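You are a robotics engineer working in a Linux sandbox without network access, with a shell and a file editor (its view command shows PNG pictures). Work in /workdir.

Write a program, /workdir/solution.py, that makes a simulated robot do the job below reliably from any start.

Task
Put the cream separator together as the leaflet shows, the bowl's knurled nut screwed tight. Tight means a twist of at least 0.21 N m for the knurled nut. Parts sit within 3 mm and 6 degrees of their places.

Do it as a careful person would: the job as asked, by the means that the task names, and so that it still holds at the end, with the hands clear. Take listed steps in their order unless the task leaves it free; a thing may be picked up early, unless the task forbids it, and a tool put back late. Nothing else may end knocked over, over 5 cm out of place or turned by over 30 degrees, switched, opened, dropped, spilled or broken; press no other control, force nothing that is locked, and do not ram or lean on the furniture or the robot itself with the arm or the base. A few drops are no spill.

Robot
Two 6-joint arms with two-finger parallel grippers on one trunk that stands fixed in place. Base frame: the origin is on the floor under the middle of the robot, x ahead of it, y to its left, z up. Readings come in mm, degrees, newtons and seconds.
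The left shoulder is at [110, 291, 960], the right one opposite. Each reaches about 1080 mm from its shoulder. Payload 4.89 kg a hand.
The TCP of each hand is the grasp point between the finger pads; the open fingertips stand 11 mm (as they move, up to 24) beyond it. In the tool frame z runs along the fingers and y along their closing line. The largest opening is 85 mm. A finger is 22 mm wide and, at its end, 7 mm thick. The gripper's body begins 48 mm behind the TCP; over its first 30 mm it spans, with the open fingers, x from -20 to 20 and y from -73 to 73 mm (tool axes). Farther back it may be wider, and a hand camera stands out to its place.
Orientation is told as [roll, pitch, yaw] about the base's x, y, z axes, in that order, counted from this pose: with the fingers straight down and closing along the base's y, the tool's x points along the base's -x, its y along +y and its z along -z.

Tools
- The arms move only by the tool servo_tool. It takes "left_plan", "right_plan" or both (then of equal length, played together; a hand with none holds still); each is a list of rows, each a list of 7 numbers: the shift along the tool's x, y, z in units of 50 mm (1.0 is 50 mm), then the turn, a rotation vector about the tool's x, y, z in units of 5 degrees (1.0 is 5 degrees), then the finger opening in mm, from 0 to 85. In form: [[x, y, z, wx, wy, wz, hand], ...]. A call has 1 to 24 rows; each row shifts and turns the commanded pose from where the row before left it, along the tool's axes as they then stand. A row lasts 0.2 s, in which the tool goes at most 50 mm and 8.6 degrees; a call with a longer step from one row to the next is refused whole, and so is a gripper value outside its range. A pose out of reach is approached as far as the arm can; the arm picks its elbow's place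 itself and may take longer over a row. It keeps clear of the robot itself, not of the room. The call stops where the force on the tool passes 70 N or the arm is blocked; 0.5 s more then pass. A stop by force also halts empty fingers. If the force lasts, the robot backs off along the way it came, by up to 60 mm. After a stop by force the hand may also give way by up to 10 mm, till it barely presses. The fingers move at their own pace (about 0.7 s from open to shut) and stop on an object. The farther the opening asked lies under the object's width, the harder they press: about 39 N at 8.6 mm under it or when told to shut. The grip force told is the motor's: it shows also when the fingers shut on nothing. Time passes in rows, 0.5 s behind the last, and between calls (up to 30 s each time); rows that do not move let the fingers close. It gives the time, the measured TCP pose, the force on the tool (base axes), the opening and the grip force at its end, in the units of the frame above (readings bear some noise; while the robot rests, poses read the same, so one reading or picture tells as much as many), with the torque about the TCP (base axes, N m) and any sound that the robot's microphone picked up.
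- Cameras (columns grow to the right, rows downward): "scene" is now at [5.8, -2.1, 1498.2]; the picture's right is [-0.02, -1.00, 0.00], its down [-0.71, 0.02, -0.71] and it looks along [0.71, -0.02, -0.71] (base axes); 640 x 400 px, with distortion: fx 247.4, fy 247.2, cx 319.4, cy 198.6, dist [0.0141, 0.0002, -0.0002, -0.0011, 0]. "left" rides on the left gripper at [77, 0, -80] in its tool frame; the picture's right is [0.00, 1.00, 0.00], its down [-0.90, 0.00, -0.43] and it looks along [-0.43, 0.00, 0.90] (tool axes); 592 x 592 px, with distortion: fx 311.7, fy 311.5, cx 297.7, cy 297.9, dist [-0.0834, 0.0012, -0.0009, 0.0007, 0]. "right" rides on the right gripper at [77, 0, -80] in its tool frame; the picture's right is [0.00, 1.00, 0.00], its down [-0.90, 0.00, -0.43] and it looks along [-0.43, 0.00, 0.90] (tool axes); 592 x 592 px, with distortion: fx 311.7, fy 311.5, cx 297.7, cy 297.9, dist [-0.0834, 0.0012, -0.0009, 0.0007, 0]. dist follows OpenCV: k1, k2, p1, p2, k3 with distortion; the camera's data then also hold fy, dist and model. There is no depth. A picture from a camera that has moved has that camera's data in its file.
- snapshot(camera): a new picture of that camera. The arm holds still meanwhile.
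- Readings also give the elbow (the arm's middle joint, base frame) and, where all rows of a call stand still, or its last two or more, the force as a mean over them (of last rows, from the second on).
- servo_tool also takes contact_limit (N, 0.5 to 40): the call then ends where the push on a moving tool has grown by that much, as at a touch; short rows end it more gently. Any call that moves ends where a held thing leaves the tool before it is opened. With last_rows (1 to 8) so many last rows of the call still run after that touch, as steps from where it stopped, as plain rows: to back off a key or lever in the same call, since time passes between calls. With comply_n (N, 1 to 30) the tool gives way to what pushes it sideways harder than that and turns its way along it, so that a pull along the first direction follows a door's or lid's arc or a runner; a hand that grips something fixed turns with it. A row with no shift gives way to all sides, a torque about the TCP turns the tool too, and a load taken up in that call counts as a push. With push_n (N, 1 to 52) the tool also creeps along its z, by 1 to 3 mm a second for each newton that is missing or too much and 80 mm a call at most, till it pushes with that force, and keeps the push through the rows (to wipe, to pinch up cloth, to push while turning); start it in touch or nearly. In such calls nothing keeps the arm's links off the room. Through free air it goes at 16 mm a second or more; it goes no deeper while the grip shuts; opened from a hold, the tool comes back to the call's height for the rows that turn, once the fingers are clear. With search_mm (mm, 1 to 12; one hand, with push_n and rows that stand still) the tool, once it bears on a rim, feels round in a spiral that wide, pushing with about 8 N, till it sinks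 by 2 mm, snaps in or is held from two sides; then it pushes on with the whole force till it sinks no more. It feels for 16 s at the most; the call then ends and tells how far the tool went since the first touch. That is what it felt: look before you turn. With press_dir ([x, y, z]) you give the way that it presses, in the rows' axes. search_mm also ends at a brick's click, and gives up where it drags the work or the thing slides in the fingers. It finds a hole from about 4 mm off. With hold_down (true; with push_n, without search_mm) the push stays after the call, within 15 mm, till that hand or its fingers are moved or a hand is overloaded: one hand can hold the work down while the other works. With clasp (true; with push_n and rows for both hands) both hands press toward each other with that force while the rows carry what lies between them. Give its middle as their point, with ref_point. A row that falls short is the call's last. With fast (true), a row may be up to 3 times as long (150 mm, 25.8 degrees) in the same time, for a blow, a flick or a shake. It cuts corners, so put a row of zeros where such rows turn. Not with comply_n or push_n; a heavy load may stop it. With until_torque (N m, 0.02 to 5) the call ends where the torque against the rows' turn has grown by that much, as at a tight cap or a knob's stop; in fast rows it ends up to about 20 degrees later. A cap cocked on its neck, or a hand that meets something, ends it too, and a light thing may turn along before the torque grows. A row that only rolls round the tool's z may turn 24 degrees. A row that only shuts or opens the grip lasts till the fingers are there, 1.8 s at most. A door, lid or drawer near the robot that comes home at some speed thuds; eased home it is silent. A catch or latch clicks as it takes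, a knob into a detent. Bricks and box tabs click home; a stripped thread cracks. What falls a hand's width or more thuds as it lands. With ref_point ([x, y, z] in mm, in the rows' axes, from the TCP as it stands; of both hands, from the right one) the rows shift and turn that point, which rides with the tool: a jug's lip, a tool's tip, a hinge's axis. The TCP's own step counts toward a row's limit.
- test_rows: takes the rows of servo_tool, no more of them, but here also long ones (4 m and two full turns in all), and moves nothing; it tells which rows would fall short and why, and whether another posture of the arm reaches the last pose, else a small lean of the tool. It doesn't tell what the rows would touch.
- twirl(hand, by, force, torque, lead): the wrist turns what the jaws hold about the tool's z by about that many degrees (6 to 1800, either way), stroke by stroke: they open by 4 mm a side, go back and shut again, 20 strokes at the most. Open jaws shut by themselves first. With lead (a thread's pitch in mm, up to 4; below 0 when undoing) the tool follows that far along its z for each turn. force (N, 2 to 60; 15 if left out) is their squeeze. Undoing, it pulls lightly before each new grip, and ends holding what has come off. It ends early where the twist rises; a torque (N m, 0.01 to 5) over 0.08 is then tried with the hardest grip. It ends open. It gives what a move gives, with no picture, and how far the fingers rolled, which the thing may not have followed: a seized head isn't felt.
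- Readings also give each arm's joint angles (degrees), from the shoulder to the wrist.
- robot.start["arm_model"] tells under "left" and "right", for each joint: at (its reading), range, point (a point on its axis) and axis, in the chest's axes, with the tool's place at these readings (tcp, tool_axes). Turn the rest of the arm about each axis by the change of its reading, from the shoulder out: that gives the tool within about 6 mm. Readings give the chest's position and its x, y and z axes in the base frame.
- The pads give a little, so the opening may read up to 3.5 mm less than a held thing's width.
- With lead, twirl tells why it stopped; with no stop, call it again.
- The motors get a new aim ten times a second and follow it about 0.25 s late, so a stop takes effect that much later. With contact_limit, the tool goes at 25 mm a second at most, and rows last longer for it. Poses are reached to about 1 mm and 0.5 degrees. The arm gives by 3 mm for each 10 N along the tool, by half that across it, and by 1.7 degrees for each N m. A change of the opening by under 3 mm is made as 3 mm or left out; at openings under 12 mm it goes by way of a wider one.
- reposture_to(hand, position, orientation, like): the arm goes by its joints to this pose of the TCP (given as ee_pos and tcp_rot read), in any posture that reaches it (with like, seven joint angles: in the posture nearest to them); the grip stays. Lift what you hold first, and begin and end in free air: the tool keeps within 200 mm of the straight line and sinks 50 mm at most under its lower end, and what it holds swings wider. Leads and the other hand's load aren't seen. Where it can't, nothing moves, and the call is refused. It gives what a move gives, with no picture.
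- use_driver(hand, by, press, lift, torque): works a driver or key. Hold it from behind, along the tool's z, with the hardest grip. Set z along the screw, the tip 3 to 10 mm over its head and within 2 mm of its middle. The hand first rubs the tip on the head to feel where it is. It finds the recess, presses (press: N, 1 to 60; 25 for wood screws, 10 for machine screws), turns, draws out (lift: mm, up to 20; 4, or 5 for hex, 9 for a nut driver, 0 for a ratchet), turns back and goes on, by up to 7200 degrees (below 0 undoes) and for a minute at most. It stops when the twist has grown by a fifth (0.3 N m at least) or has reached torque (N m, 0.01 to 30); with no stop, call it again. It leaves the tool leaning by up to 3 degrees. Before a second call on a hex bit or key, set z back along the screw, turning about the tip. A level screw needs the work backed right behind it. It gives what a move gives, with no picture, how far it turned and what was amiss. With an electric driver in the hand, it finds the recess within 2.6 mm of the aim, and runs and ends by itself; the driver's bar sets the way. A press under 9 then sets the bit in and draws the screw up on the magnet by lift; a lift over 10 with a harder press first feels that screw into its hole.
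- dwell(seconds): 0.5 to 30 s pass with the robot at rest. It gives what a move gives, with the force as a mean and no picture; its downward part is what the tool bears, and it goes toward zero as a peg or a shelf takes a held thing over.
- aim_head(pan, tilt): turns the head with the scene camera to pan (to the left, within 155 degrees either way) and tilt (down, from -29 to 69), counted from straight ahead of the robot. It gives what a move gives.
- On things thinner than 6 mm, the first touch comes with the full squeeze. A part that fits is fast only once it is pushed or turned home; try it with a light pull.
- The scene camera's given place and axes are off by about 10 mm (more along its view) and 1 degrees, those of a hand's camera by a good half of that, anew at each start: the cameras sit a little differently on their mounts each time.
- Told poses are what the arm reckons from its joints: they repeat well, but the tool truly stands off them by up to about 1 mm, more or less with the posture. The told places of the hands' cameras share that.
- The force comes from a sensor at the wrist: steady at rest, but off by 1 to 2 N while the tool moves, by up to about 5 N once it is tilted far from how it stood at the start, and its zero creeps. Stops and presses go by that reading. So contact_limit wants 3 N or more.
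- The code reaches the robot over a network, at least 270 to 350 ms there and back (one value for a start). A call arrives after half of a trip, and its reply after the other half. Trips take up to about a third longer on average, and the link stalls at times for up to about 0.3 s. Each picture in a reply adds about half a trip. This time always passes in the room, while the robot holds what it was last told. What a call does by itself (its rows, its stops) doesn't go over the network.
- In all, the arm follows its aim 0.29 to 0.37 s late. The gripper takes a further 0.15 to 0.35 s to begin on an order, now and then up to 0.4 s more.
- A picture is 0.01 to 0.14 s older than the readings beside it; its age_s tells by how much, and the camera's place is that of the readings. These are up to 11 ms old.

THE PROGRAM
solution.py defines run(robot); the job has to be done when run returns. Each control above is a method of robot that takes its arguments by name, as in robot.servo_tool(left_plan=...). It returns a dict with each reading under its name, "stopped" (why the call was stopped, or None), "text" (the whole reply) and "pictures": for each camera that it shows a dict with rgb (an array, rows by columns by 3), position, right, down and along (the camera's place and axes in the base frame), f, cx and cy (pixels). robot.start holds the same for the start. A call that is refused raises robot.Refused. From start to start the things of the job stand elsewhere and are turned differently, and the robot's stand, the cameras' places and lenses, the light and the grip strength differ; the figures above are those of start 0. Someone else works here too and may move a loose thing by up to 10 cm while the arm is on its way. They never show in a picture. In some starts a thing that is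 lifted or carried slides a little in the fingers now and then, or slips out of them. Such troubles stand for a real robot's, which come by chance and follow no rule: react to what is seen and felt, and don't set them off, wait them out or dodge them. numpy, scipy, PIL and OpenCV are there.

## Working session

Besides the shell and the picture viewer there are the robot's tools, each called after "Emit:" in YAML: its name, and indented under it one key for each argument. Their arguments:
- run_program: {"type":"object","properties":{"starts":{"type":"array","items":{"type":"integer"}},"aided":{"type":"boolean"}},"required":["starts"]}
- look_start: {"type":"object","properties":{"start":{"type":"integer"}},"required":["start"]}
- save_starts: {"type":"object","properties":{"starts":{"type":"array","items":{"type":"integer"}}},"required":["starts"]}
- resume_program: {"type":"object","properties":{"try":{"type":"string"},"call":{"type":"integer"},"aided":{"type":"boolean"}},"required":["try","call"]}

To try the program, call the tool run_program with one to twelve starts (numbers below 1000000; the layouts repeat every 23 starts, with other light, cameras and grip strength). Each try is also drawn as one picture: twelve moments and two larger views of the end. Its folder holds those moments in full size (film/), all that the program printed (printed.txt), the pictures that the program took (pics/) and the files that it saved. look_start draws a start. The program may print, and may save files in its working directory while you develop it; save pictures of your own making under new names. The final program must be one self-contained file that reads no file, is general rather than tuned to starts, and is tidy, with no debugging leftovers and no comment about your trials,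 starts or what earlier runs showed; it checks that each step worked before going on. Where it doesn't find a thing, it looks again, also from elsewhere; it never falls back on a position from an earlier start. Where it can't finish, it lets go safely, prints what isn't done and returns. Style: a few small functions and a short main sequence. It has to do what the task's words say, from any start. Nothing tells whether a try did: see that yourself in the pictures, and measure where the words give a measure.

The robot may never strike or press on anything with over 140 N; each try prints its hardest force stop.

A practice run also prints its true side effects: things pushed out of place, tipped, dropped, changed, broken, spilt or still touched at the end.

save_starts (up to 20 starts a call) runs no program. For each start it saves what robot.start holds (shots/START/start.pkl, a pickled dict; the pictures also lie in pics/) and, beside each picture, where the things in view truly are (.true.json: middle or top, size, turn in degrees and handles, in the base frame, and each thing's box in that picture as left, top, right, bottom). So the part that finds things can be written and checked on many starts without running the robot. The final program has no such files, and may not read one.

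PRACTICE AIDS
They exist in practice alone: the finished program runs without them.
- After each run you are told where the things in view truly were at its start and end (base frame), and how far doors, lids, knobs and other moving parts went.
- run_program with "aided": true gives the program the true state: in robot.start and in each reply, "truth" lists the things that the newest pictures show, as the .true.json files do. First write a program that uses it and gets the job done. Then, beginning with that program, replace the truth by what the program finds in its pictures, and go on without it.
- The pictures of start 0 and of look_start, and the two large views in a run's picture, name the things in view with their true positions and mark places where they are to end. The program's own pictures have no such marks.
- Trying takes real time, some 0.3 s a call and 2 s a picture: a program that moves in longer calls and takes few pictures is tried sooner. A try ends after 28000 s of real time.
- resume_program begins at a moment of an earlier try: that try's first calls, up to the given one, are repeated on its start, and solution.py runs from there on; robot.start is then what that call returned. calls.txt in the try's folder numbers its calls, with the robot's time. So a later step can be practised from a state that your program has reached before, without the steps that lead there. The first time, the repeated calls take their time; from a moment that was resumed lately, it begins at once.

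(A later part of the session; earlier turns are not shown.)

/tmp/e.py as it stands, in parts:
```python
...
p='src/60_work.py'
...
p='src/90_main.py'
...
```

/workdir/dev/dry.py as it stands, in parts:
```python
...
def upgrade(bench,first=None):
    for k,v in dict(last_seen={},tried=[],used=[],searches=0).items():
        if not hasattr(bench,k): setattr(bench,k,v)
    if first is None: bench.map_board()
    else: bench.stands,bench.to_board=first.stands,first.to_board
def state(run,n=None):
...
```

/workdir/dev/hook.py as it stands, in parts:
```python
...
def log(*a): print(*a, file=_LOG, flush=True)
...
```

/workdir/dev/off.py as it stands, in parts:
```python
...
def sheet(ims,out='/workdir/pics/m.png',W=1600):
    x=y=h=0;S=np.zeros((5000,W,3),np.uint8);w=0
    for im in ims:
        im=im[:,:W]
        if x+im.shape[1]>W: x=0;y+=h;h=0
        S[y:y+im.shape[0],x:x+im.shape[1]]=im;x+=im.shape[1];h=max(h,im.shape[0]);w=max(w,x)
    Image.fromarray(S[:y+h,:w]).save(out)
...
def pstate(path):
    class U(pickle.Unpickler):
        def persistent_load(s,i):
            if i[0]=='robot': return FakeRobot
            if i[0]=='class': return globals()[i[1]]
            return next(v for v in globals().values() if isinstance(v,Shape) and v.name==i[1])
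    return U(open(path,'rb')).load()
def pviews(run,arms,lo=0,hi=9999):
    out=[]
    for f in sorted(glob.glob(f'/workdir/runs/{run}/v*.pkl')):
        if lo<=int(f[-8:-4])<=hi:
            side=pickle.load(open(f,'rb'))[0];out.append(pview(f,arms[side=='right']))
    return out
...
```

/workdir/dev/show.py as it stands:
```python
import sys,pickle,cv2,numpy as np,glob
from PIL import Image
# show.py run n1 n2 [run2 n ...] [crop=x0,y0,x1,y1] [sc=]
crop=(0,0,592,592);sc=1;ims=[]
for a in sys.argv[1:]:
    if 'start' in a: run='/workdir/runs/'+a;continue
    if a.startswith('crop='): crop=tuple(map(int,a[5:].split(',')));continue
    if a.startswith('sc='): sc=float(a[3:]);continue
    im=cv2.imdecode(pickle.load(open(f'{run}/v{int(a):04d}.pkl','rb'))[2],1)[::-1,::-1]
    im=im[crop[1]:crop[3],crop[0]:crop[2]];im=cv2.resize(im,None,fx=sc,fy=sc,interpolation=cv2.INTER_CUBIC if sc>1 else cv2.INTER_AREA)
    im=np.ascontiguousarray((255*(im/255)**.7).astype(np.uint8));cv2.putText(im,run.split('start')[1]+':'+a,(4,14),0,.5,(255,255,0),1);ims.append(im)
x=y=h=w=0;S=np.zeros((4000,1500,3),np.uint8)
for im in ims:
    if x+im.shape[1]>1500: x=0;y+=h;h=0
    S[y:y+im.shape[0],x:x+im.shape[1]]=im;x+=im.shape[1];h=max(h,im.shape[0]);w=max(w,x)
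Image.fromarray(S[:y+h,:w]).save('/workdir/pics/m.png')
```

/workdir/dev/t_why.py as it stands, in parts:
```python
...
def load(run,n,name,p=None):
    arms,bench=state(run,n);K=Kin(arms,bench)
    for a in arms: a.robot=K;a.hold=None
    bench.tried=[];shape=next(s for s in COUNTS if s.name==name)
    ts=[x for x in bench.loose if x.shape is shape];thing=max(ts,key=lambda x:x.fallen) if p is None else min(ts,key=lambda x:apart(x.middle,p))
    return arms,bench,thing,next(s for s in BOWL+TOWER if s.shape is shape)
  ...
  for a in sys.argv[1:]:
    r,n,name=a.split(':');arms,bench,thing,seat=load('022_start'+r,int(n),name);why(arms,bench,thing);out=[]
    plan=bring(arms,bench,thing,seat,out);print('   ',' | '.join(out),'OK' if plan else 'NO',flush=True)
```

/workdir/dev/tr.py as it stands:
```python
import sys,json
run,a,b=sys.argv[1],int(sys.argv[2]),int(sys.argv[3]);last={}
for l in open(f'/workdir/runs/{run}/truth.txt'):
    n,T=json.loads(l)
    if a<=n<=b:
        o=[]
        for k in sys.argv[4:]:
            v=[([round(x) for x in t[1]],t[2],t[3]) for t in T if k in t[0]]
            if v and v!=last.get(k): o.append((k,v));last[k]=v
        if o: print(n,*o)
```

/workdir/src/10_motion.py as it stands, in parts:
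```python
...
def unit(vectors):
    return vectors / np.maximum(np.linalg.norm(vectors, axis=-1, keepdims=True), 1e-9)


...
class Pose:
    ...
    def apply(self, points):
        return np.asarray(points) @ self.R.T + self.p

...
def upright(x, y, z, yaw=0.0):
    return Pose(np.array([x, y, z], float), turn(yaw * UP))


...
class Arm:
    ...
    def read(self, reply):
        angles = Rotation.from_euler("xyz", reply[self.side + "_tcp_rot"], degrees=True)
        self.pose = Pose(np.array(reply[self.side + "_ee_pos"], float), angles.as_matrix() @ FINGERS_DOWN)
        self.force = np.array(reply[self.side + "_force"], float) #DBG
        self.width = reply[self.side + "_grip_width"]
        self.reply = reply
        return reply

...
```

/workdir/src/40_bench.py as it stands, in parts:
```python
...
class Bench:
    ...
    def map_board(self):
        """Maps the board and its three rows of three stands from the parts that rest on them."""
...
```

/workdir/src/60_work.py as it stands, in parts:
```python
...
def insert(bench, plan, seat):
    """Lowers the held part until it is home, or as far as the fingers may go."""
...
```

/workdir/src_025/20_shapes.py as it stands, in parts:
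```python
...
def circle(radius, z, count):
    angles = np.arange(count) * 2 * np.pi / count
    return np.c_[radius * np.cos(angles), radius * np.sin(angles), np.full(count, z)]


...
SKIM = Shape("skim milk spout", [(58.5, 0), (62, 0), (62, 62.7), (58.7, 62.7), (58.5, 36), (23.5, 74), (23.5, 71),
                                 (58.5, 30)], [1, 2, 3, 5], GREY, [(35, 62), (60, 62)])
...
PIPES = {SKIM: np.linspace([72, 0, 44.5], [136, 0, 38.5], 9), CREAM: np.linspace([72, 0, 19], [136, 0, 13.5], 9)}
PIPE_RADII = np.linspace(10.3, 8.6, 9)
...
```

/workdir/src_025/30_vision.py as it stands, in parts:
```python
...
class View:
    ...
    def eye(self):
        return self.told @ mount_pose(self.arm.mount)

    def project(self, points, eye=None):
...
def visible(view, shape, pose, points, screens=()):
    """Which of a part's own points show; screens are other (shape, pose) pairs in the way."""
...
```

View /workdir/pics/m.png

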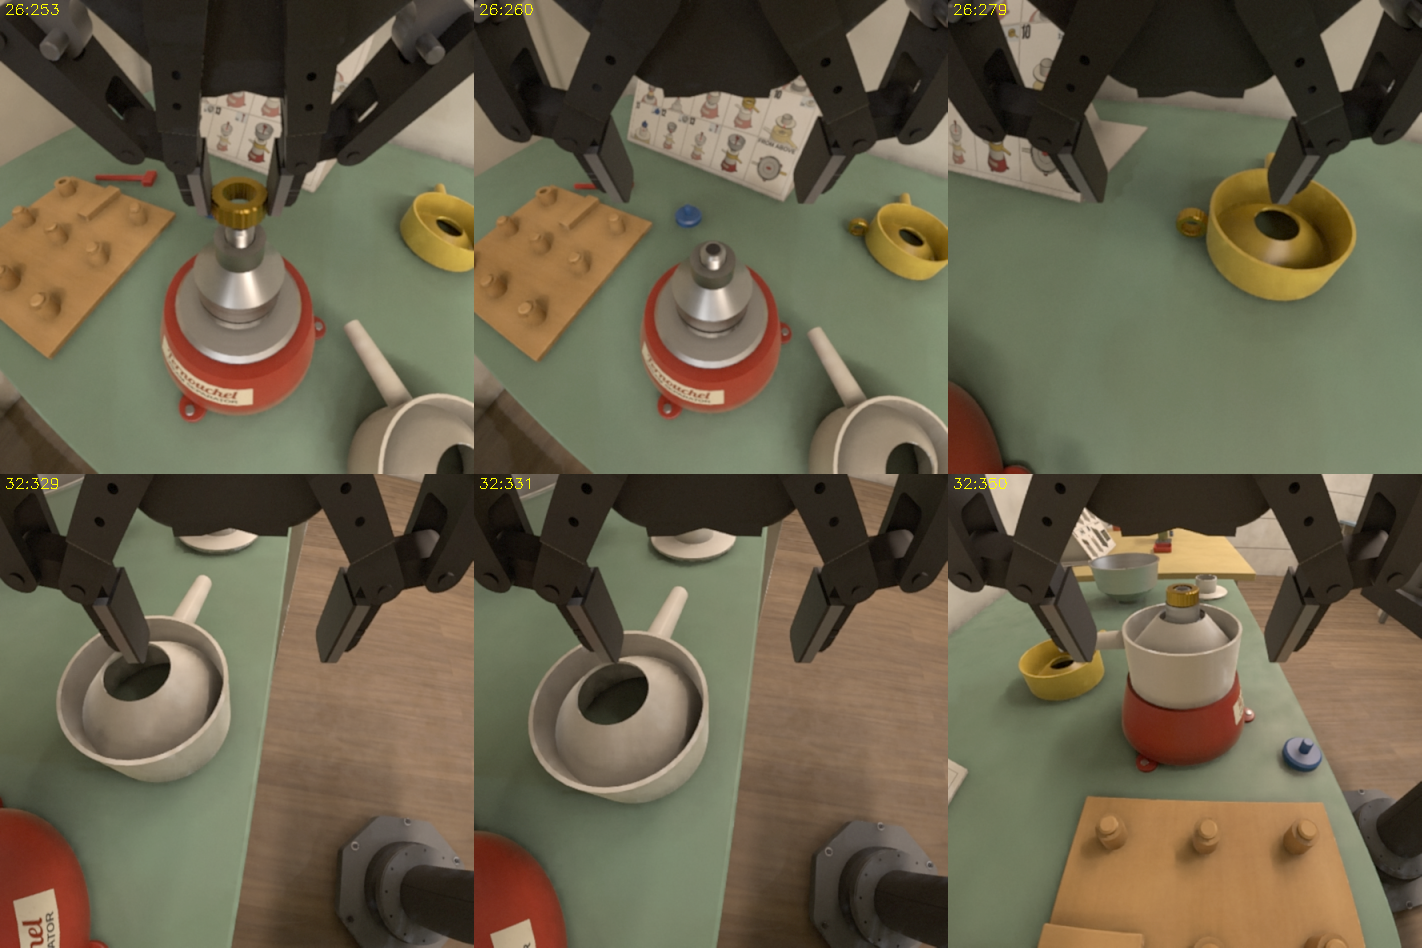

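```bash
cd /workdir/dev && ls ../runs/025_start32/state* | tr '\n' ' ' | sed 's|../runs/025_start32/state_||g'; sed -n 83,84p ../runs/025_start32/log.txt; for s in 23 24 25 26 27 28 29 30 31 33 34; do grep -h -A1 "^left end" ../runs/025_start$s/log.txt | tail -1; done; cat > /tmp/t1.py <<'EOF'
import sys;sys.path.insert(0,'/workdir/dev')
from off import *
arms,bench=pstate(sorted(glob.glob('/workdir/runs/025_start32/state_*'))[0])[:2]
print([a.green for a in arms])
V=pviews('025_start32',arms,0,40)+pviews('025_start32',arms,329,331)
pal=np.array([[60,140,60],[200,200,200],[150,90,40],[255,220,0],[0,0,255],[255,0,0]],np.uint8)
ims=[]
for i in (8,9,10,-2):
    v=V[i];im=v.rgb.copy()
    for t in bench.things:
        if t.shape.radius>50:
            for u in v.project(t.pose.apply(t.shape.points)): cv2.circle(im,tuple(u.round().astype(int).tolist()),1,(0,255,255),-1)
    ims.append(cv2.resize(np.vstack([im[::-1,::-1],pal[v.labels][::-1,::-1]]),None,fx=.66,fy=.66,interpolation=cv2.INTER_AREA))
sheet(ims)
EOF
python3 /tmp/t1.py
```

```text
0035.pkl 0053.pkl 0073.pkl 0092.pkl 0113.pkl 0132.pkl 0152.pkl 0173.pkl 0195.pkl 0215.pkl 0234.pkl 0256.pkl 0288.pkl 0325.pkl 0348.pkl left end 648.0
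[array([-1.06, -0.29, -6.92, -0.28,  0.01,  0.02]), array([10.69, -3.31,  7.17,  0.06, -1.25,  4.78])] -0.7202389625527985
[array([ 0.63, -0.29, -0.85, -0.4 , -0.39, -0.04]), array([  0.54, -10.23,   2.44,   0.28,  -0.02,   0.42])] -0.042552549176370746
[array([-0.69, -3.12, 11.11,  0.22, -0.29,  0.13]), array([ 0.11, -1.39,  3.74,  0.14, -0.25,  0.53])] 0.2191718718516995
[array([-4.28, -2.58, -3.73,  0.44,  0.17, -0.45]), array([ 2.73,  2.39,  4.91,  0.7 , -0.1 , -0.28])] -0.23903994932814498
[array([-0.73, -8.06, -4.35, -0.76,  0.29, -0.68]), array([  2.68,   6.88, -14.27,   0.15,  -0.04,  -0.3 ])] -0.9312960426898371
[array([-1.03,  1.22, -5.65, -0.13,  0.21,  0.09]), array([-1.57, -1.4 ,  8.99, -0.27,  0.61,  0.56])] -0.14870111860960833
[array([ 2.26,  4.39,  2.17,  0.01, -0.16, -0.14]), array([-1.44, -0.25,  6.82, -0.15,  0.81, -0.37])] -0.06683817801649639
[array([ 0.47, -2.37,  6.81, -0.2 ,  0.88,  0.2 ]), array([-7.26,  3.06,  7.58, -0.27,  0.08, -0.1 ])] -0.48486083614767495
[array([-2.47, -3.63,  1.44, -0.42,  0.53, -0.18]), array([-2.56, -2.31, -6.42, -0.11,  0.23, -0.26])] -0.2032441184874756
[array([  4.36, -10.28,   2.67,  -0.03,   0.44,  -0.18]), array([ 4.69,  2.38, -0.58, -0.48, -0.07, -0.23])] -0.41344340970118765
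[array([ 0.59, -2.52,  2.25, -0.54,  0.12,  0.4 ]), array([-1.23,  5.02, -4.93,  0.1 , -0.42,  0.33])] -0.17033598509033254
[array([-2.29, -0.61,  6.66, -0.1 , -0.62, -0.06]), array([ 2.01,  1.64,  2.77,  0.38, -0.67,  0.09])] -0.0524189424158763
[(array([-0.09, -0.33], dtype=float32), np.float32(85.79083)), (array([-0.12, -0.31], dtype=float32), np.float32(102.67909))]
```

View /workdir/pics/m.png

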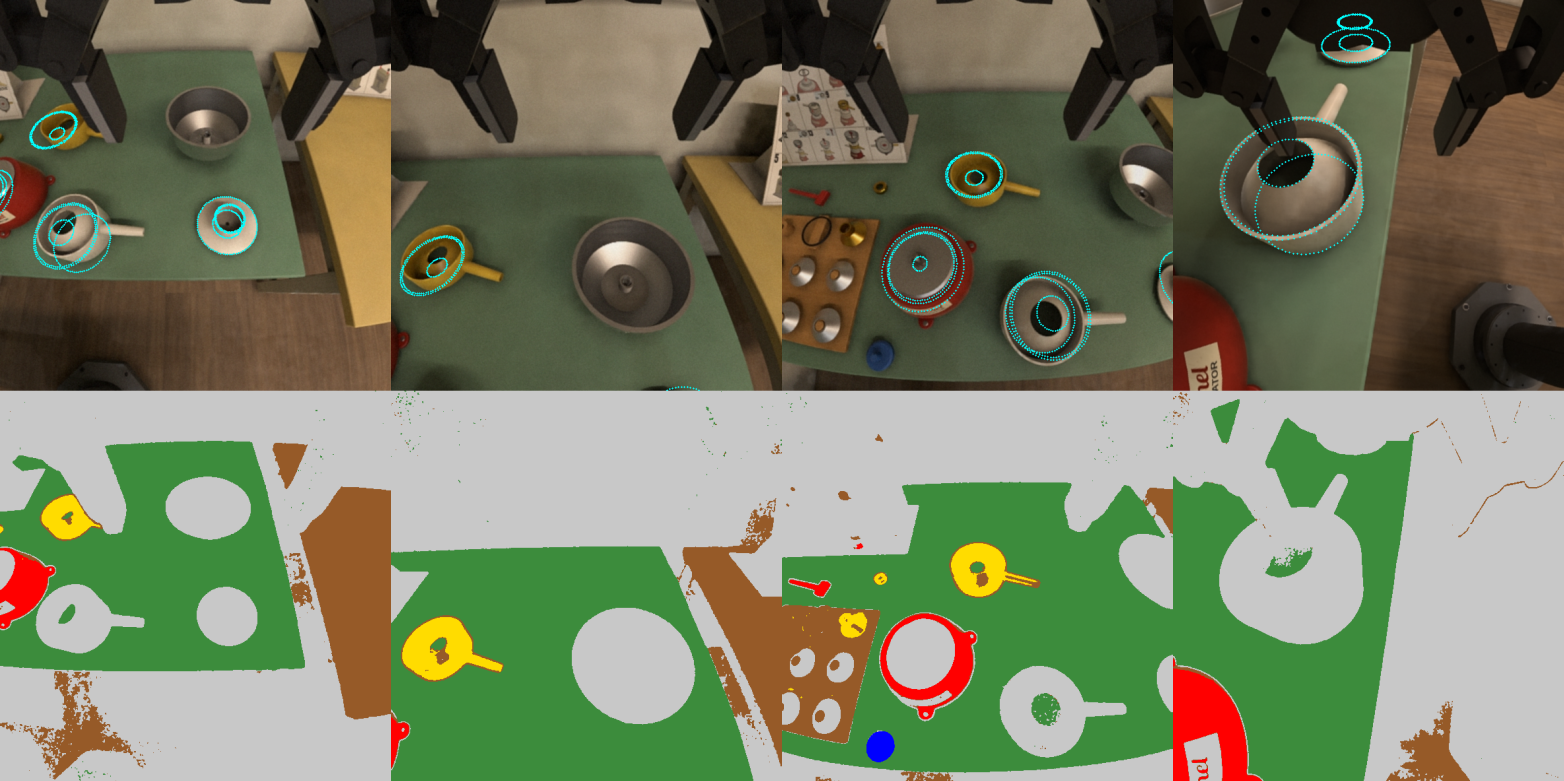

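```bash
cd /workdir/dev && cat > /tmp/t1.py <<'EOF'
import sys;sys.path.insert(0,'/workdir/dev')
from off import *
ims=[]
for run,n,st,yaws in (('025_start32',331,325,(-93,)),('025_start32',350,348,(-3.5,))):
    arms,bench=pstate(f'/workdir/runs/{run}/state_{st:04d}.pkl')[:2]
    v=pviews(run,arms,n,n)[0];t=next(t for t in bench.things if t.shape is SKIM)
    if n==331: t.pose=upright(664.49,-193.31,740)
    print([(o.shape.name,o.pose.p.round()) for o in bench.things if o.shape.radius>40])
    im=cv2.resize(v.rgb,None,fx=2,fy=2)
    for yaw in yaws:
        P=upright(*t.pose.p,yaw).apply(PIPES[SKIM]);al=unit(P[-1]-P[0]);side=PIPE_RADII[:,None]*unit(np.cross(al,v.eye.p-P))
        for u in v.project(np.vstack([P,P+side,P-side])): cv2.circle(im,tuple((2*u).round().astype(int).tolist()),2,(0,255,255),-1)
        print(visible(v,SKIM,upright(*t.pose.p,yaw),PIPES[SKIM]),visible(v,SKIM,upright(*t.pose.p,yaw),PIPES[SKIM],[o for o in bench.things if o is not t and o.shape.radius>40]))
    c=(2*v.project(P[4])).astype(int);ims.append(im[max(c[1]-200,0):c[1]+200,max(c[0]-250,0):c[0]+250][::-1,::-1])
sheet(ims)
EOF
python3 /tmp/t1.py; sed -n 1,34p ../runs/025_start32/log.txt | grep -v snap | cut -c1-90 | tail -9; grep "  pipe" ../runs/025_start*/log.txt | awk '$NF<0.6' | cut -c9-100 | grep -v start32
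```

```text
[('housing', array([750.,  -0., 740.])), ('cream spout', array([946., -98., 740.])), ('float chamber', array([ 671., -500.,  740.])), ('skim milk spout', array([ 664., -193.,  740.])), ('milk tank', array([ 898., -464.,  740.]))]
[False  True False False False False False False False] [False  True False False False False False False False]
[('housing', array([750.,  -0., 740.])), ('skim milk spout', array([750.,  -1., 817.])), ('cream spout', array([946., -98., 740.])), ('float chamber', array([ 671., -500.,  740.])), ('milk tank', array([ 898., -464.,  740.]))]
[ True  True  True False False False False False False] [ True  True  True False False False False False False]
  #18 servo l t40.4 [751.7, 0.4, 990.6] [-0.1, -0.1, -31.4] F[0.0, -0.3, 0.0] M[0.04, -0.0
  #19 servo l t45.4 [498.5, 479.0, 1099.4] [0.2, -0.3, 0.1] F[-0.2, -0.8, 0.5] M[0.11, -0.
  #20 servo r t47.6 [630.6, -439.3, 1089.5] [0.1, 0.1, 0.0] F[0.0, 0.6, -0.1] M[-0.09, -0.
  #22 servo r t50.7 [850.0, -400.3, 1090.6] [-0.3, -19.9, 0.0] F[-0.7, 0.3, 0.4] M[-0.02, 
  #24 servo r t54.1 [759.5, -100.3, 1090.9] [0.2, -5.2, 0.1] F[0.0, 0.7, -0.2] M[-0.12, -0
  #26 servo r t57.8 [749.3, -11.0, 989.2] [0.1, 0.1, 30.8] F[-0.5, -0.1, 0.0] M[0.01, -0.0
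  #28 servo r t62.6 [750.6, -10.5, 920.6] [0.3, -0.3, -69.6] F[-0.2, 0.0, -0.1] M[-0.02, -
  #30 servo r t67.4 [749.8, -10.1, 921.2] [0.1, 0.3, 30.8] F[0.1, 0.3, -0.3] M[-0.05, 0.01
  #32 servo r t72.2 [749.7, -9.7, 919.3] [-0.2, 0.0, 130.9] F[0.4, 0.2, -0.5] M[-0.03, 0.0
025_start24/log.txt:  pipe skim milk spout 90.2 by 1.1 0.56
025_start25/log.txt:  pipe cream spout 169.5 by -0.8 0.37
025_start27/log.txt:  pipe skim milk spout 0.3 by -0.1 0.46
025_start27/log.txt:  pipe cream spout -10.4 by 0.6 0.59
025_start29/log.txt:  pipe cream spout -104.3 by -2.4 0.34
025_start30/log.txt:  pipe cream spout 0.0 by -97.8 0.58
025_start30/log.txt:  pipe skim milk spout -94.4 by 0.6 0.48
025_start30/log.txt:  pipe cream spout -97.8 by -0.2 0.31
025_start33/log.txt:  pipe skim milk spout -95.3 by 1.2 0.59
025_start33/log.txt:  pipe cream spout -108.0 by 0.9 0.59
```

View /workdir/pics/m.png

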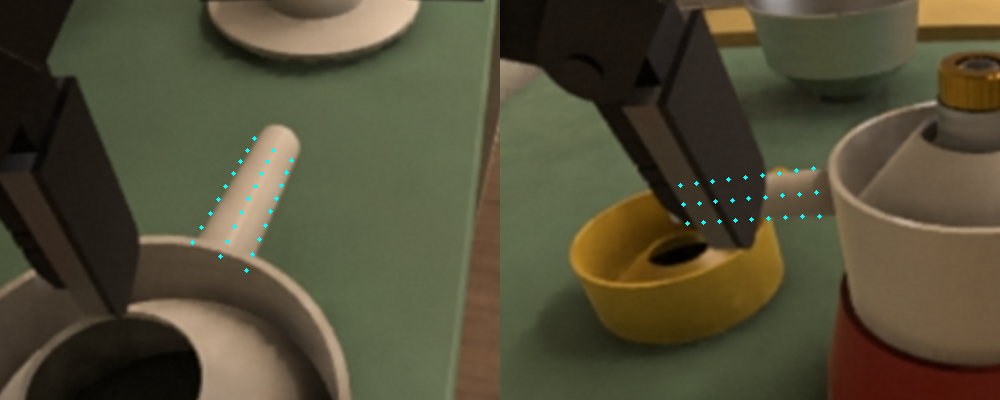

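```bash
cd /workdir/dev && cat > lgl.sh <<'EOF'
#!/bin/bash
# lgl.sh RUN fromline toline [width]
sed -n $2,$3p /workdir/runs/$1/log.txt | grep -v "stock\| snap " | sed -E 's/ servo//; s/ t[0-9.]+//; s/ M\[[^]]*\]//; s/np.float64//g; s/stopped in row ([0-9]+) \([a-z ]*\): /STOP\1 /; s/the force on the tool changed by as much.*/touch/; s/; the commanded.*//; s/.contact_limit./cl/; s/(\.[0-9][0-9])[0-9]+/\1/g; s/, /,/g' | cut -c1-${4:-170}
EOF
chmod +x lgl.sh; ./lgl.sh 025_start29 428 490 150 | grep -v "w85\|w84"; echo ......; ./lgl.sh 025_start29 588 625 150; echo ......; ./lgl.sh 025_start27 598 606 190; echo ....; ./lgl.sh 025_start30 600 604 190; grep "peg" ../runs/025_start30/log.txt | tail -7 | cut -c1-150; ./lgl.sh 025_start25 480 486
```

```text
=== tighten  state at call 291
plan tap peg left 89 -74.30 [ 0.  0. -0.] -> -7.22e-08 [-0.  0.  0.] [650.01 440.   746.06] 89 cost 5 11.5
spot tap peg [610.1  391.86 746.06] [ 0.35 -0.82  0.  ] 0.57 0.82 0.69
  #295 l [616.5,368.2,806.5] [0.0,0.1,-74.3] F[-0.7,-0.4,0.7] w20.5 g0.1   
  #296 l [616.9,368.1,766.6] [0.0,0.1,-74.3] F[-1.0,0.2,0.3] w20.5 g0.0 {cl: 5}  
  #297 l [617.0,368.1,766.7] [0.0,0.1,-73.9] F[-0.9,0.0,0.3] w11.5 g25.5   
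  #298 l [616.7,368.0,796.3] [0.0,0.1,-73.8] F[-0.4,0.3,-0.4] w11.5 g25.7   
hold tap peg [0. 0. 0.] [0. 0. 0.] 0 0 0
MISHAP the tap peg is not seen in the hand
  #300 l [618.0,368.2,832.0] [0.0,-0.2,-74.2] F[-1.0,-0.8,-0.3] w11.5 g25.8   
  #301 l [616.3,368.2,796.3] [0.0,0.2,-73.8] F[-1.4,-0.6,0.6] w11.5 g25.6 {cl: 10}  
hold tap peg [0. 0. 0.] [0. 0. 0.] 0 0 0
  #303 l [617.5,367.9,766.8] [0.0,0.1,-73.9] F[-1.2,-0.6,1.2] w11.5 g25.5 {cl: 3} STOP19 touch
  #304 l [617.5,367.9,766.8] [0.0,0.1,-73.9] F[-1.3,-0.6,0.4] w20.5 g0.0   
  #305 l [617.3,368.2,781.5] [0.0,0.1,-73.9] F[-1.1,-0.7,-0.1] w20.5 g0.0   
plan tap peg left 89 -74.24 [-0. 30.  0.] -> -30.00 [-0. 30.  0.] [704.74 495.   746.06] 89 cost 17 11.5
spot tap peg [610.71 393.93 745.64] [ 0.6   2.07 -0.42] 0.81 0.76 0.39
plan tap peg left 83 -74.77 [ 0. 25.  0.] -> -29.99 [ 0. 25.  0.] [705.47 494.57 745.64] 83 cost 15 11.5
spot tap peg [610.49 394.   745.64] [-0.22  0.07  0.  ] 0.97 0.83 0.46
  #316 l [620.1,362.4,834.8] [-0.1,24.9,-74.7] F[-0.8,-2.9,-0.6] w20.7 g0.1   
  #317 l [619.6,362.1,767.4] [-0.1,24.9,-74.2] F[-0.8,-3.1,-0.5] w20.7 g0.1 {cl: 5}  
  #318 l [619.7,362.1,767.5] [-0.1,24.9,-74.2] F[-1.0,-2.9,-0.3] w11.5 g25.6   
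  #319 l [619.5,362.1,797.1] [-0.1,25.0,-74.2] F[-1.1,-2.5,-1.7] w11.5 g25.9   
hold tap peg [0. 0. 0.] [0. 0. 0.] 0 0 0
MISHAP the tap peg is not seen in the hand
  #321 l [733.9,477.0,833.4] [0.2,24.9,-30.0] F[-1.3,-1.7,-1.5] w11.5 g25.7   
  #322 l [734.5,478.5,797.6] [-0.3,24.6,-30.2] F[-1.7,-0.6,-0.4] w11.5 g25.9 {cl: 10}  
hold tap peg [0. 0. 0.] [0. 0. 0.] 0 0 0
  #324 l [733.9,478.2,767.4] [0.2,24.9,-29.5] F[-1.5,-0.7,0.3] w11.5 g25.6 {cl: 3} STOP20 touch
  #325 l [733.9,478.2,767.4] [0.2,24.9,-29.5] F[-1.3,-0.7,-0.2] w20.5 g0.1   
  #326 l [733.7,478.1,809.1] [0.0,25.3,-29.6] F[-0.8,-0.2,-1.0] w20.5 g0.1   
=== make_way tap peg state at call 331
plan skim milk spout left 0 -57.28 [0. 0. 0.] -> 119.51 [ 0.  0. -0.] [750.12  -0.28 817.2 ] 0 cost 10 4.5
spot skim milk spout [ 658.7  -195.58  740.  ] [ 0.15 -0.98  0.  ] 0.9 1.0 0.89
  pipe skim milk spout -87.3 by 0.5 0.9
  #334 l [606.7,-226.0,868.8] [-0.2,-0.1,-57.3] F[-1.3,0.4,0.0] w14.5 g0.0   
  #335 l [609.0,-228.4,813.6] [-0.2,0.0,-56.8] F[-0.8,-0.1,0.5] w14.5 g0.0 {cl: 5}  
  #336 l [607.8,-228.5,814.7] [0.5,0.1,-56.8] F[-1.0,-0.2,0.8] w14.5 g0.1 {cl: 8}  
......
=== install float chamber state at call 406
plan float left 0 -20.0 [0. 0. 0.] -> -30.48 [ 0.  0. -0.] [750.21  -0.34 927.  ] 0 cost 1 12.8
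  #407 r [500.5,-479.5,1101.1] [-0.2,0.1,0.1] F[1.0,0.9,-1.4] w85.1 g0.0   
  #408 l [637.3,24.9,953.9] [-0.1,0.0,-20.2] F[-0.8,-0.1,0.3] w85.1 g0.0   
  #409 l [637.1,25.8,824.1] [0.0,0.0,-20.1] F[-1.3,-0.3,0.4] w85.1 g0.1 {cl: 10}  
spot float [637.22  25.81 740.  ] [-0.07  0.22  0.  ] 0.79 1.0 1.0
  #411 l [637.1,25.8,824.2] [0.0,0.0,-20.1] F[-1.3,-0.3,0.3] w22.8 g0.1   
  #412 l [637.6,25.6,796.4] [0.0,-0.2,-19.6] F[-0.8,-0.6,2.0] w22.8 g0.1 {cl: 5} STOP10 touch
MISHAP the fingers met something on the way to the float
  #413 l [636.8,25.5,856.5] [0.0,0.1,-19.6] F[-1.6,0.2,-0.3] w22.8 g0.0 {cl: 15}  
  #414 l [636.8,25.5,856.6] [0.0,0.1,-19.6] F[-1.4,0.2,-0.5] w85.1 g0.1   
  #415 r [500.8,-479.3,1101.2] [-0.3,0.1,0.1] F[0.3,1.4,-1.4] w85.1 g0.0   
  #416 l [501.3,480.5,1060.2] [-0.2,0.0,-0.5] F[-1.4,-0.8,0.4] w85.1 g0.1   
  #417 l [659.4,469.0,1060.0] [0.4,0.0,0.0] F[-1.1,-0.6,0.7] w85.1 g0.1   
  #419 l [878.4,429.8,1060.6] [-0.4,-19.8,0.4] F[-0.8,-1.7,1.6] w85.1 g0.0   
  #421 l [788.9,129.4,1057.9] [0.3,-5.5,-0.1] F[-1.3,0.3,0.8] w85.1 g0.0   
  #423 l [499.1,479.1,1061.0] [-0.2,-0.1,-0.2] F[-1.1,-0.8,0.8] w85.1 g0.1   
  #424 r [658.3,-410.9,1059.3] [0.0,0.0,0.0] F[0.2,0.4,-1.5] w85.1 g0.1   
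  #426 r [878.9,-371.4,1061.1] [0.2,-20.0,-0.1] F[0.4,-0.6,-1.8] w85.1 g0.0   
  #428 r [788.5,-71.2,1059.3] [-0.1,-4.9,0.3] F[0.7,-0.4,-1.5] w85.1 g0.0   
  #430 r [498.6,-478.4,1059.6] [-0.2,-0.1,-0.3] F[0.7,0.6,-1.4] w85.1 g0.1   
plan float right 0 -7.10e-15 [0. 0. 0.] -> 29.51 [0. 0. 0.] [750.21  -0.34 927.  ] 0 cost 3 12.8
  #431 l [500.9,480.4,1099.6] [-0.2,0.4,0.3] F[-1.4,-0.4,-0.2] w85.1 g0.1   
  #432 r [636.9,26.3,955.8] [0.2,0.2,0.2] F[0.3,-0.2,-1.4] w85.1 g0.1   
  #433 r [637.9,25.7,823.8] [0.2,-0.3,-0.4] F[0.4,0.1,-0.8] w85.1 g0.0 {cl: 10}  
spot float [636.42  26.12 740.  ] [-1.22 -0.3   0.  ] 0.75 1.0 1.0
  #435 r [637.9,25.8,823.8] [0.2,-0.3,-0.4] F[0.6,0.1,-0.6] w23.2 g0.0   
  #436 r [636.5,27.0,795.4] [-0.3,0.2,0.1] F[0.9,0.7,-1.8] w23.2 g0.0 {cl: 5} STOP10 touch
MISHAP the fingers met something on the way to the float
......
  #423 r [909.6,-625.6,896.5] [13.1,0.1,-10.1] F[1.8,-0.9,-0.4] w84.8 g0.0 {cl: 10}  
spot milk tank [ 923.9  -539.61  740.  ] [-0.15  0.46  0.  ] 0.93 1.0 0.92
  #425 r [909.7,-625.7,896.6] [13.1,-0.1,-10.1] F[1.5,-0.9,-0.4] w27.6 g0.0   
  #426 r [908.9,-625.2,838.5] [13.1,-0.1,-10.1] F[1.4,-1.1,-0.3] w27.6 g0.0 {cl: 5}  
  #427 r [908.9,-625.1,838.6] [13.1,-0.1,-10.1] F[1.4,-1.0,-0.6] w0.0 g24.2   
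  #428 r [909.0,-624.9,867.9] [13.1,-0.1,-10.1] F[1.0,-1.2,-0.9] w0.0 g24.3   
MISHAP the milk tank did not come up
  #429 l [498.9,474.5,1099.7] [0.2,-0.2,0.2] F[0.6,-0.2,1.3] w84.8 g0.0   
....
  #425 l [790.3,519.1,796.0] [0.0,34.9,179.9] F[-1.5,-0.5,0.4] w38.1 g37.1   
hold tap peg [ 0.11 -0.3   0.1 ] [ 0.02 -0.44 -0.19] 0.97 0.62 0.88
  #427 l [786.9,413.9,868.0] [-0.2,14.9,139.7] F[-1.1,-0.7,-0.3] w25.1 g0.1  STOP9 the held thing left the tool
MISHAP the hand lost its load or did not get through
hold tap peg [ 0.26 -0.78  0.04] [-0.08 -0.56 -0.25] 0.97 0.7 0.88
hold tap peg [ 2.63 -0.69 -0.65] [-0.34 -1.29 -0.01] 0.93 0.68 0.88
put tap peg [798.14  48.19 987.55] over seat 20.5 short -4 [-0.5 -1.1  1. ]
hold tap peg [-0.42 -0.14  0.18] [-0.07  0.18  0.  ] 0.93 0.65 0.88
put tap peg [795.04  48.22 967.01] over seat 0.0 short -4 [-0.7 -1.2  2.9]
sits tap peg [-0.17 -0.95 -0.36] [-0.33 -0.01 -0.39] 0.71 0.6 1.0
=== install tap peg state at call 481
  #334 r [941.9,-307.4,799.5] [-0.3,0.1,-1.2] F[0.9,0.2,0.7] w16.8 g0.0 {cl: 5}  
  #335 r [941.9,-307.4,799.6] [-0.3,0.1,-1.2] F[0.8,0.0,0.7] w3.1 g37.1   
  #336 r [942.2,-307.6,829.0] [-0.4,0.0,-1.2] F[0.3,0.5,-0.7] w3.1 g36.4   
hold cream spout [ 1.76 -1.1   0.43] [-0.42 -0.35 -1.06] 0.59 0.83 0.43
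  #338 r [915.9,-256.0,971.0] [-0.1,-0.1,18.6] F[1.4,-0.7,0.6] w0.0 g33.2  STOP10 the held thing left the tool
MISHAP the hand lost its load or did not get through
```

```bash
cd /workdir/dev && python3 - <<'EOF'
import re
s=open('dry.py').read()
s=s.replace("    if first is None: bench.map_board()\n    else: bench.stands,bench.to_board=first.stands,first.to_board","    if hasattr(bench,'left_end') and len(bench.stands)==13: return\n    if first is None: bench.map_board()\n    else: bench.stands,bench.to_board=first.stands,first.to_board")
open('dry.py','w').write(s)
s=open('t_why.py').read().replace("load('022_start'+r,","load(r if '_' in r else '022_start'+r,");open('t_why.py','w').write(s)
EOF
python3 t_why.py "025_start26:281:knurled nut" | cut -c1-300; grep -h "^put knurled" -B1 ../runs/025_start*/log.txt | grep -v "^--" | sed -E 's/.*F(\[[^]]*\]).* (w[0-9.]+) .*/\1 \2/' | paste - - | cut -c1-150; grep -h "^nut" ../runs/025_start*/log.txt | cut -c1-80 | awk '{printf "%s | ", $0} /True/{print ""}' | sed -E 's/nut \[[-0-9. ]+ ([0-9.]+) *\] \[[^]]*\]/\1/g'
```

```text
knurled nut [1070.79 -186.51  755.09] 91 hd 5 housing [800. -50.] {'strain': 918, 'cream spout': 2} ok 0 []
    SHIFT knurled nut IMPOSSIBLE 3s NO
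[0.0, 0.7, 0.3] w32.0	put knurled nut [750.01  -0.55 913.16] over seat 0.4 short -4 [0.  0.7 0.3]
[-0.3, 0.6, 0.7] w31.7	put knurled nut [749.83 101.11 913.07] over seat 0.3 short -4 [-0.3  0.6  0.7]
[0.4, -0.1, 0.4] w31.1	put knurled nut [750.7 -50.6 913.4] over seat 0.6 short -4 [ 0.4 -0.1  0.4]
[-1.3, -0.2, -3.3] w30.7	put knurled nut [799.42 -50.63 912.16] over seat -0.7 short -4 [-1.3 -0.2 -3.3]
[1.0, -0.9, 1.2] w31.7	put knurled nut [749.6  -49.94 912.97] over seat 0.2 short -4 [ 1.  -0.9  1.2]
[-0.4, 0.2, 1.8] w31.6	put knurled nut [749.72 -49.86 912.95] over seat 0.2 short -4 [-0.4  0.2  1.8]
[0.8, 0.9, 1.1] w31.5	put knurled nut [749.59  -0.31 912.61] over seat -0.2 short -4 [0.8 0.9 1.1]
[0.2, -0.8, 0.5] w31.3	put knurled nut [799.89  49.19 913.35] over seat 0.6 short -4 [ 0.2 -0.8  0.5]
[-0.5, 0.1, -0.5] w31.6	put knurled nut [ 750.46 -100.34  913.31] over seat 0.5 short -4 [-0.5  0.1 -0.5]
[-0.4, -1.2, 1.7] w31.1	put knurled nut [749.62  -0.65 913.19] over seat 0.4 short -4 [-0.4 -1.2  1.7]
[2.3, -0.2, 1.5] w31.7	put knurled nut [799.9   -0.17 912.65] over seat -0.2 short -4 [ 2.3 -0.2  1.5]
[0.0, 0.7, 1.3] w30.9	put knurled nut [750.33 -50.56 912.92] over seat 0.1 short -4 [0.  0.7 1.3]
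913. 0.92 0.92 False | 910.21 0.86 0.86 False | 906.34 0.89 0.89 False | 904.97 0.77 0.77 True | 
913.14 0.77 0.77 False | 909.39 0.81 0.81 False | 906.27 0.78 0.78 False | 904.56 0.73 0.73 True | 
913.85 0.75 0.75 False | 910.51 0.82 0.82 False | 906.92 0.77 0.77 False | 904.97 0.85 0.85 True | 
913.5 0.77 0.77 False | 910.54 0.87 0.87 False | 907.11 0.83 0.83 False | 905.33 0.66 0.66 True | 
914.25 0.81 0.81 False | 910.95 0.81 0.81 False | 907.21 0.75 0.75 False | 905.39 0.74 0.74 True | 
913.46 0.85 0.85 False | 910.71 0.78 0.78 False | 907.76 0.78 0.78 False | 905.53 0.79 0.79 True | 
913.42 0.8 0.8 False | 910.57 0.88 0.88 False | 906.81 0.78 0.78 False | 904.88 0.75 0.75 True | 
914.5 0.76 0.76 False | 911.27 0.83 0.83 False | 907.1 0.73 0.73 False | 905.35 0.68 0.68 True | 
913.46 0.77 0.77 False | 909.77 0.8 0.8 False | 906.69 0.83 0.83 False | 904.53 0.78 0.78 True | 
914.29 0.72 0.72 False | 910.91 0.78 0.78 False | 907.09 0.67 0.67 False | 904.4 0.69 0.69 True | 
913.31 0.83 0.83 False | 910.14 0.82 0.82 False | 906.86 0.79 0.79 False | 904.87 0.83 0.83 False | 904.72 0.79 0.79 True | 
```

```bash
cd /workdir/dev && ./lgl.sh 025_start27 607 640 130 | grep -v "w85\|w84" | head -14; echo ....; ./lgl.sh 025_start29 626 680 130 | grep -v "w85\|w84" | head -12; grep -h "^plan float [lr]" -A8 ../runs/025_start{23,31,32,34,28}/log.txt | grep "plan\|limit': 5" | cut -c1-110; python3 tr.py 025_start29 405 440 float | tail -4; python3 show.py sc=0.8 025_start29 410 434 025_start27 424
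```

```text
  #430 r [908.8,-625.0,928.2] [13.1,-0.1,-10.1] F[1.3,-1.3,-0.8] w0.0 g24.0 {cl: 15}  
FOUND milk tank [([1021.8,-534.3,791.4],0)] cpu 3
TRUE [([1022.0,-533.0,791.0],0,-144.0)]
=== found state at call 437
plan milk tank right 0 -49.99 [13. -0. -0.] -> 19.85 [13. -0.  0.] [750.81 -50.82 951.  ] 0 cost 3 7.5
spot milk tank [1022.08 -534.08  740.  ] [0.23 0.26 0.  ] 0.94 1.0 0.92
  #440 r [955.1,-590.6,898.7] [13.0,0.3,-49.7] F[1.7,-1.2,-0.2] w27.6 g0.1   
  #441 r [955.6,-590.2,837.7] [13.0,-0.3,-50.2] F[1.8,-0.8,0.4] w27.6 g0.1 {cl: 5}  
  #442 r [955.5,-590.1,837.9] [12.9,-0.3,-50.2] F[1.4,-0.1,0.4] w7.3 g29.6   
  #443 r [955.1,-590.2,867.9] [13.0,-0.2,-50.2] F[2.2,-0.9,-3.1] w7.3 g29.6   
hold milk tank [ 1.03 -2.71 -0.27] [ 0.41  0.51 -2.25] 0.83 1.0 0.48
  #445 r [780.8,-131.7,1081.3] [13.1,-1.0,21.7] F[2.0,-1.0,-3.2] w7.3 g29.8   
  #446 r [779.5,-132.1,1071.4] [13.0,-0.8,22.1] F[2.5,-0.8,-3.0] w7.3 g29.9 {cl: 10}  
hold milk tank [-0.19  0.3  -0.03] [ 0.   -0.02  0.08] 0.83 1.0 0.48
....
  #438 r [636.4,26.3,855.4] [-0.3,0.2,0.2] F[0.5,1.3,-1.6] w23.2 g0.1 {cl: 15}  
plan float right 0 -30.00 [0. 0. 0.] -> 29.51 [ 0.  0. -0.] [750.21  -0.34 927.  ] 0 cost 6 12.8
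spot float [636.4   26.08 740.  ] [-1.17  0.25  0.  ] 0.75 1.0 1.0
  #459 r [637.4,25.7,823.8] [0.1,0.1,-30.2] F[0.7,1.0,-1.1] w22.3 g0.1   
  #460 r [635.7,26.1,782.6] [0.0,0.1,-29.7] F[0.4,-0.2,-1.0] w22.3 g0.0 {cl: 5}  
  #461 r [636.7,26.1,782.4] [-0.4,-0.2,-30.2] F[-0.5,-0.1,-1.5] w22.3 g0.1 {cl: 8}  
  #462 r [636.7,26.1,782.4] [-0.4,-0.2,-30.2] F[-0.1,0.0,-1.6] w12.9 g26.0   
  #463 r [636.3,26.0,812.0] [-0.4,-0.2,-30.2] F[0.7,0.9,-1.8] w12.9 g25.9   
hold float [-0.13  0.45 -0.86] [ 0.97  1.55 -0.02] 0.7 0.75 0.59
  #465 r [750.7,-1.4,1026.0] [-0.2,-2.2,29.4] F[0.0,0.0,-1.3] w12.9 g25.9   
  #466 r [749.3,-0.2,1017.6] [-0.7,-1.9,29.4] F[1.2,0.3,-1.3] w12.9 g25.8 {cl: 10}  
hold float [0.16 0.22 0.18] [ 0.19 -0.14  0.  ] 0.74 0.75 0.59
plan float left 0 -30.000000000000036 [0. 0. 0.] -> -30.042552549176403 [0. 0. 0.] [749.47   0.72 927.  ] 0 co
  #405 servo l t1132.2 [629.2, 69.6, 782.7] [0.0, 0.0, -30.3] F[0.2, 0.0, 0.2] M[-0.01, 0.01, 0.03] w23.2 g0.1
plan float right 0 29.999999999999986 [0. 0. 0.] -> 29.586556590298816 [ 0.  0. -0.] [750.44 -99.93 927.  ] 0 
  #389 servo r t1104.1 [619.1, -153.6, 782.0] [-0.2, -0.1, 30.1] F[-0.6, 0.0, -0.8] M[-0.05, -0.07, 0.03] w22.
plan float right 0 40.00000000000001 [ 0.  0. -0.] -> 29.947581057584102 [ 0.  0. -0.] [750.61 -50.05 927.  ] 
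  #373 servo r t1082.5 [618.6, 46.1, 782.3] [-0.1, 0.0, 40.2] F[-1.2, 0.4, 0.5] M[-0.01, -0.15, -0.03] w22.8 g
plan float right 0 19.999999999999993 [  0. -12.   0.] -> 29.9331618219835 [  0. -12.   0.] [749.75 -50.4  927
  #409 servo r t1204.1 [952.0, -94.7, 783.5] [0.1, -12.1, 19.9] F[-0.9, 0.7, 0.7] M[-0.1, -0.17, 0.0] w23.2 g0
406 ('float', [([750, -1, 939], 0, 117.0), ([637, 26, 756], 0, -152.0)])
418 ('float', [([751, -1, 939], 0, 117.0), ([637, 26, 756], 0, -152.0)])
```

View /workdir/pics/m.png

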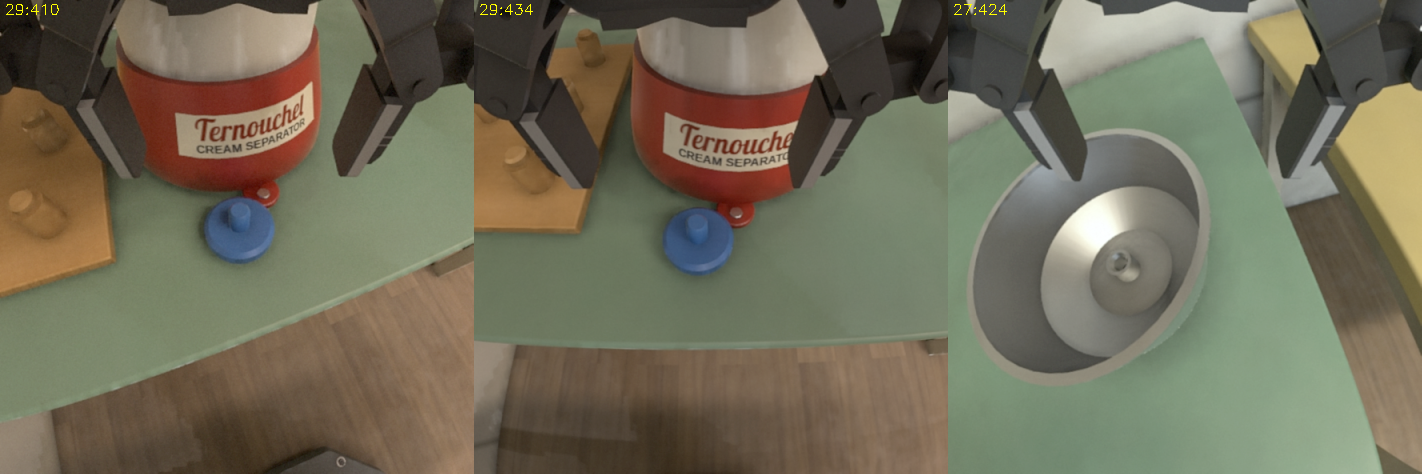

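```bash
cd /workdir && ls runs/025_start29/film | tr '\n' ' '; python3 - <<'EOF'
from PIL import Image
import glob
f=sorted(glob.glob('/workdir/runs/025_start29/film/*.png'));im=[Image.open(x) for x in f];print(im[0].size)
W,H=im[0].size
S=Image.new('RGB',(1500,750))
for i,k in enumerate((3,5,7,8,9,10)):
    S.paste(im[k].resize((500,375)),((i%3)*500,(i//3)*375))
S.save('pics/m.png')
EOF
```

```text
00_0s.png 01_39s.png 02_117s.png 03_170s.png 04_239s.png 05_336s.png 06_417s.png 07_582s.png 08_888s.png 09_1100s.png 10_1292s.png 11_1474s.png (640, 400)
```

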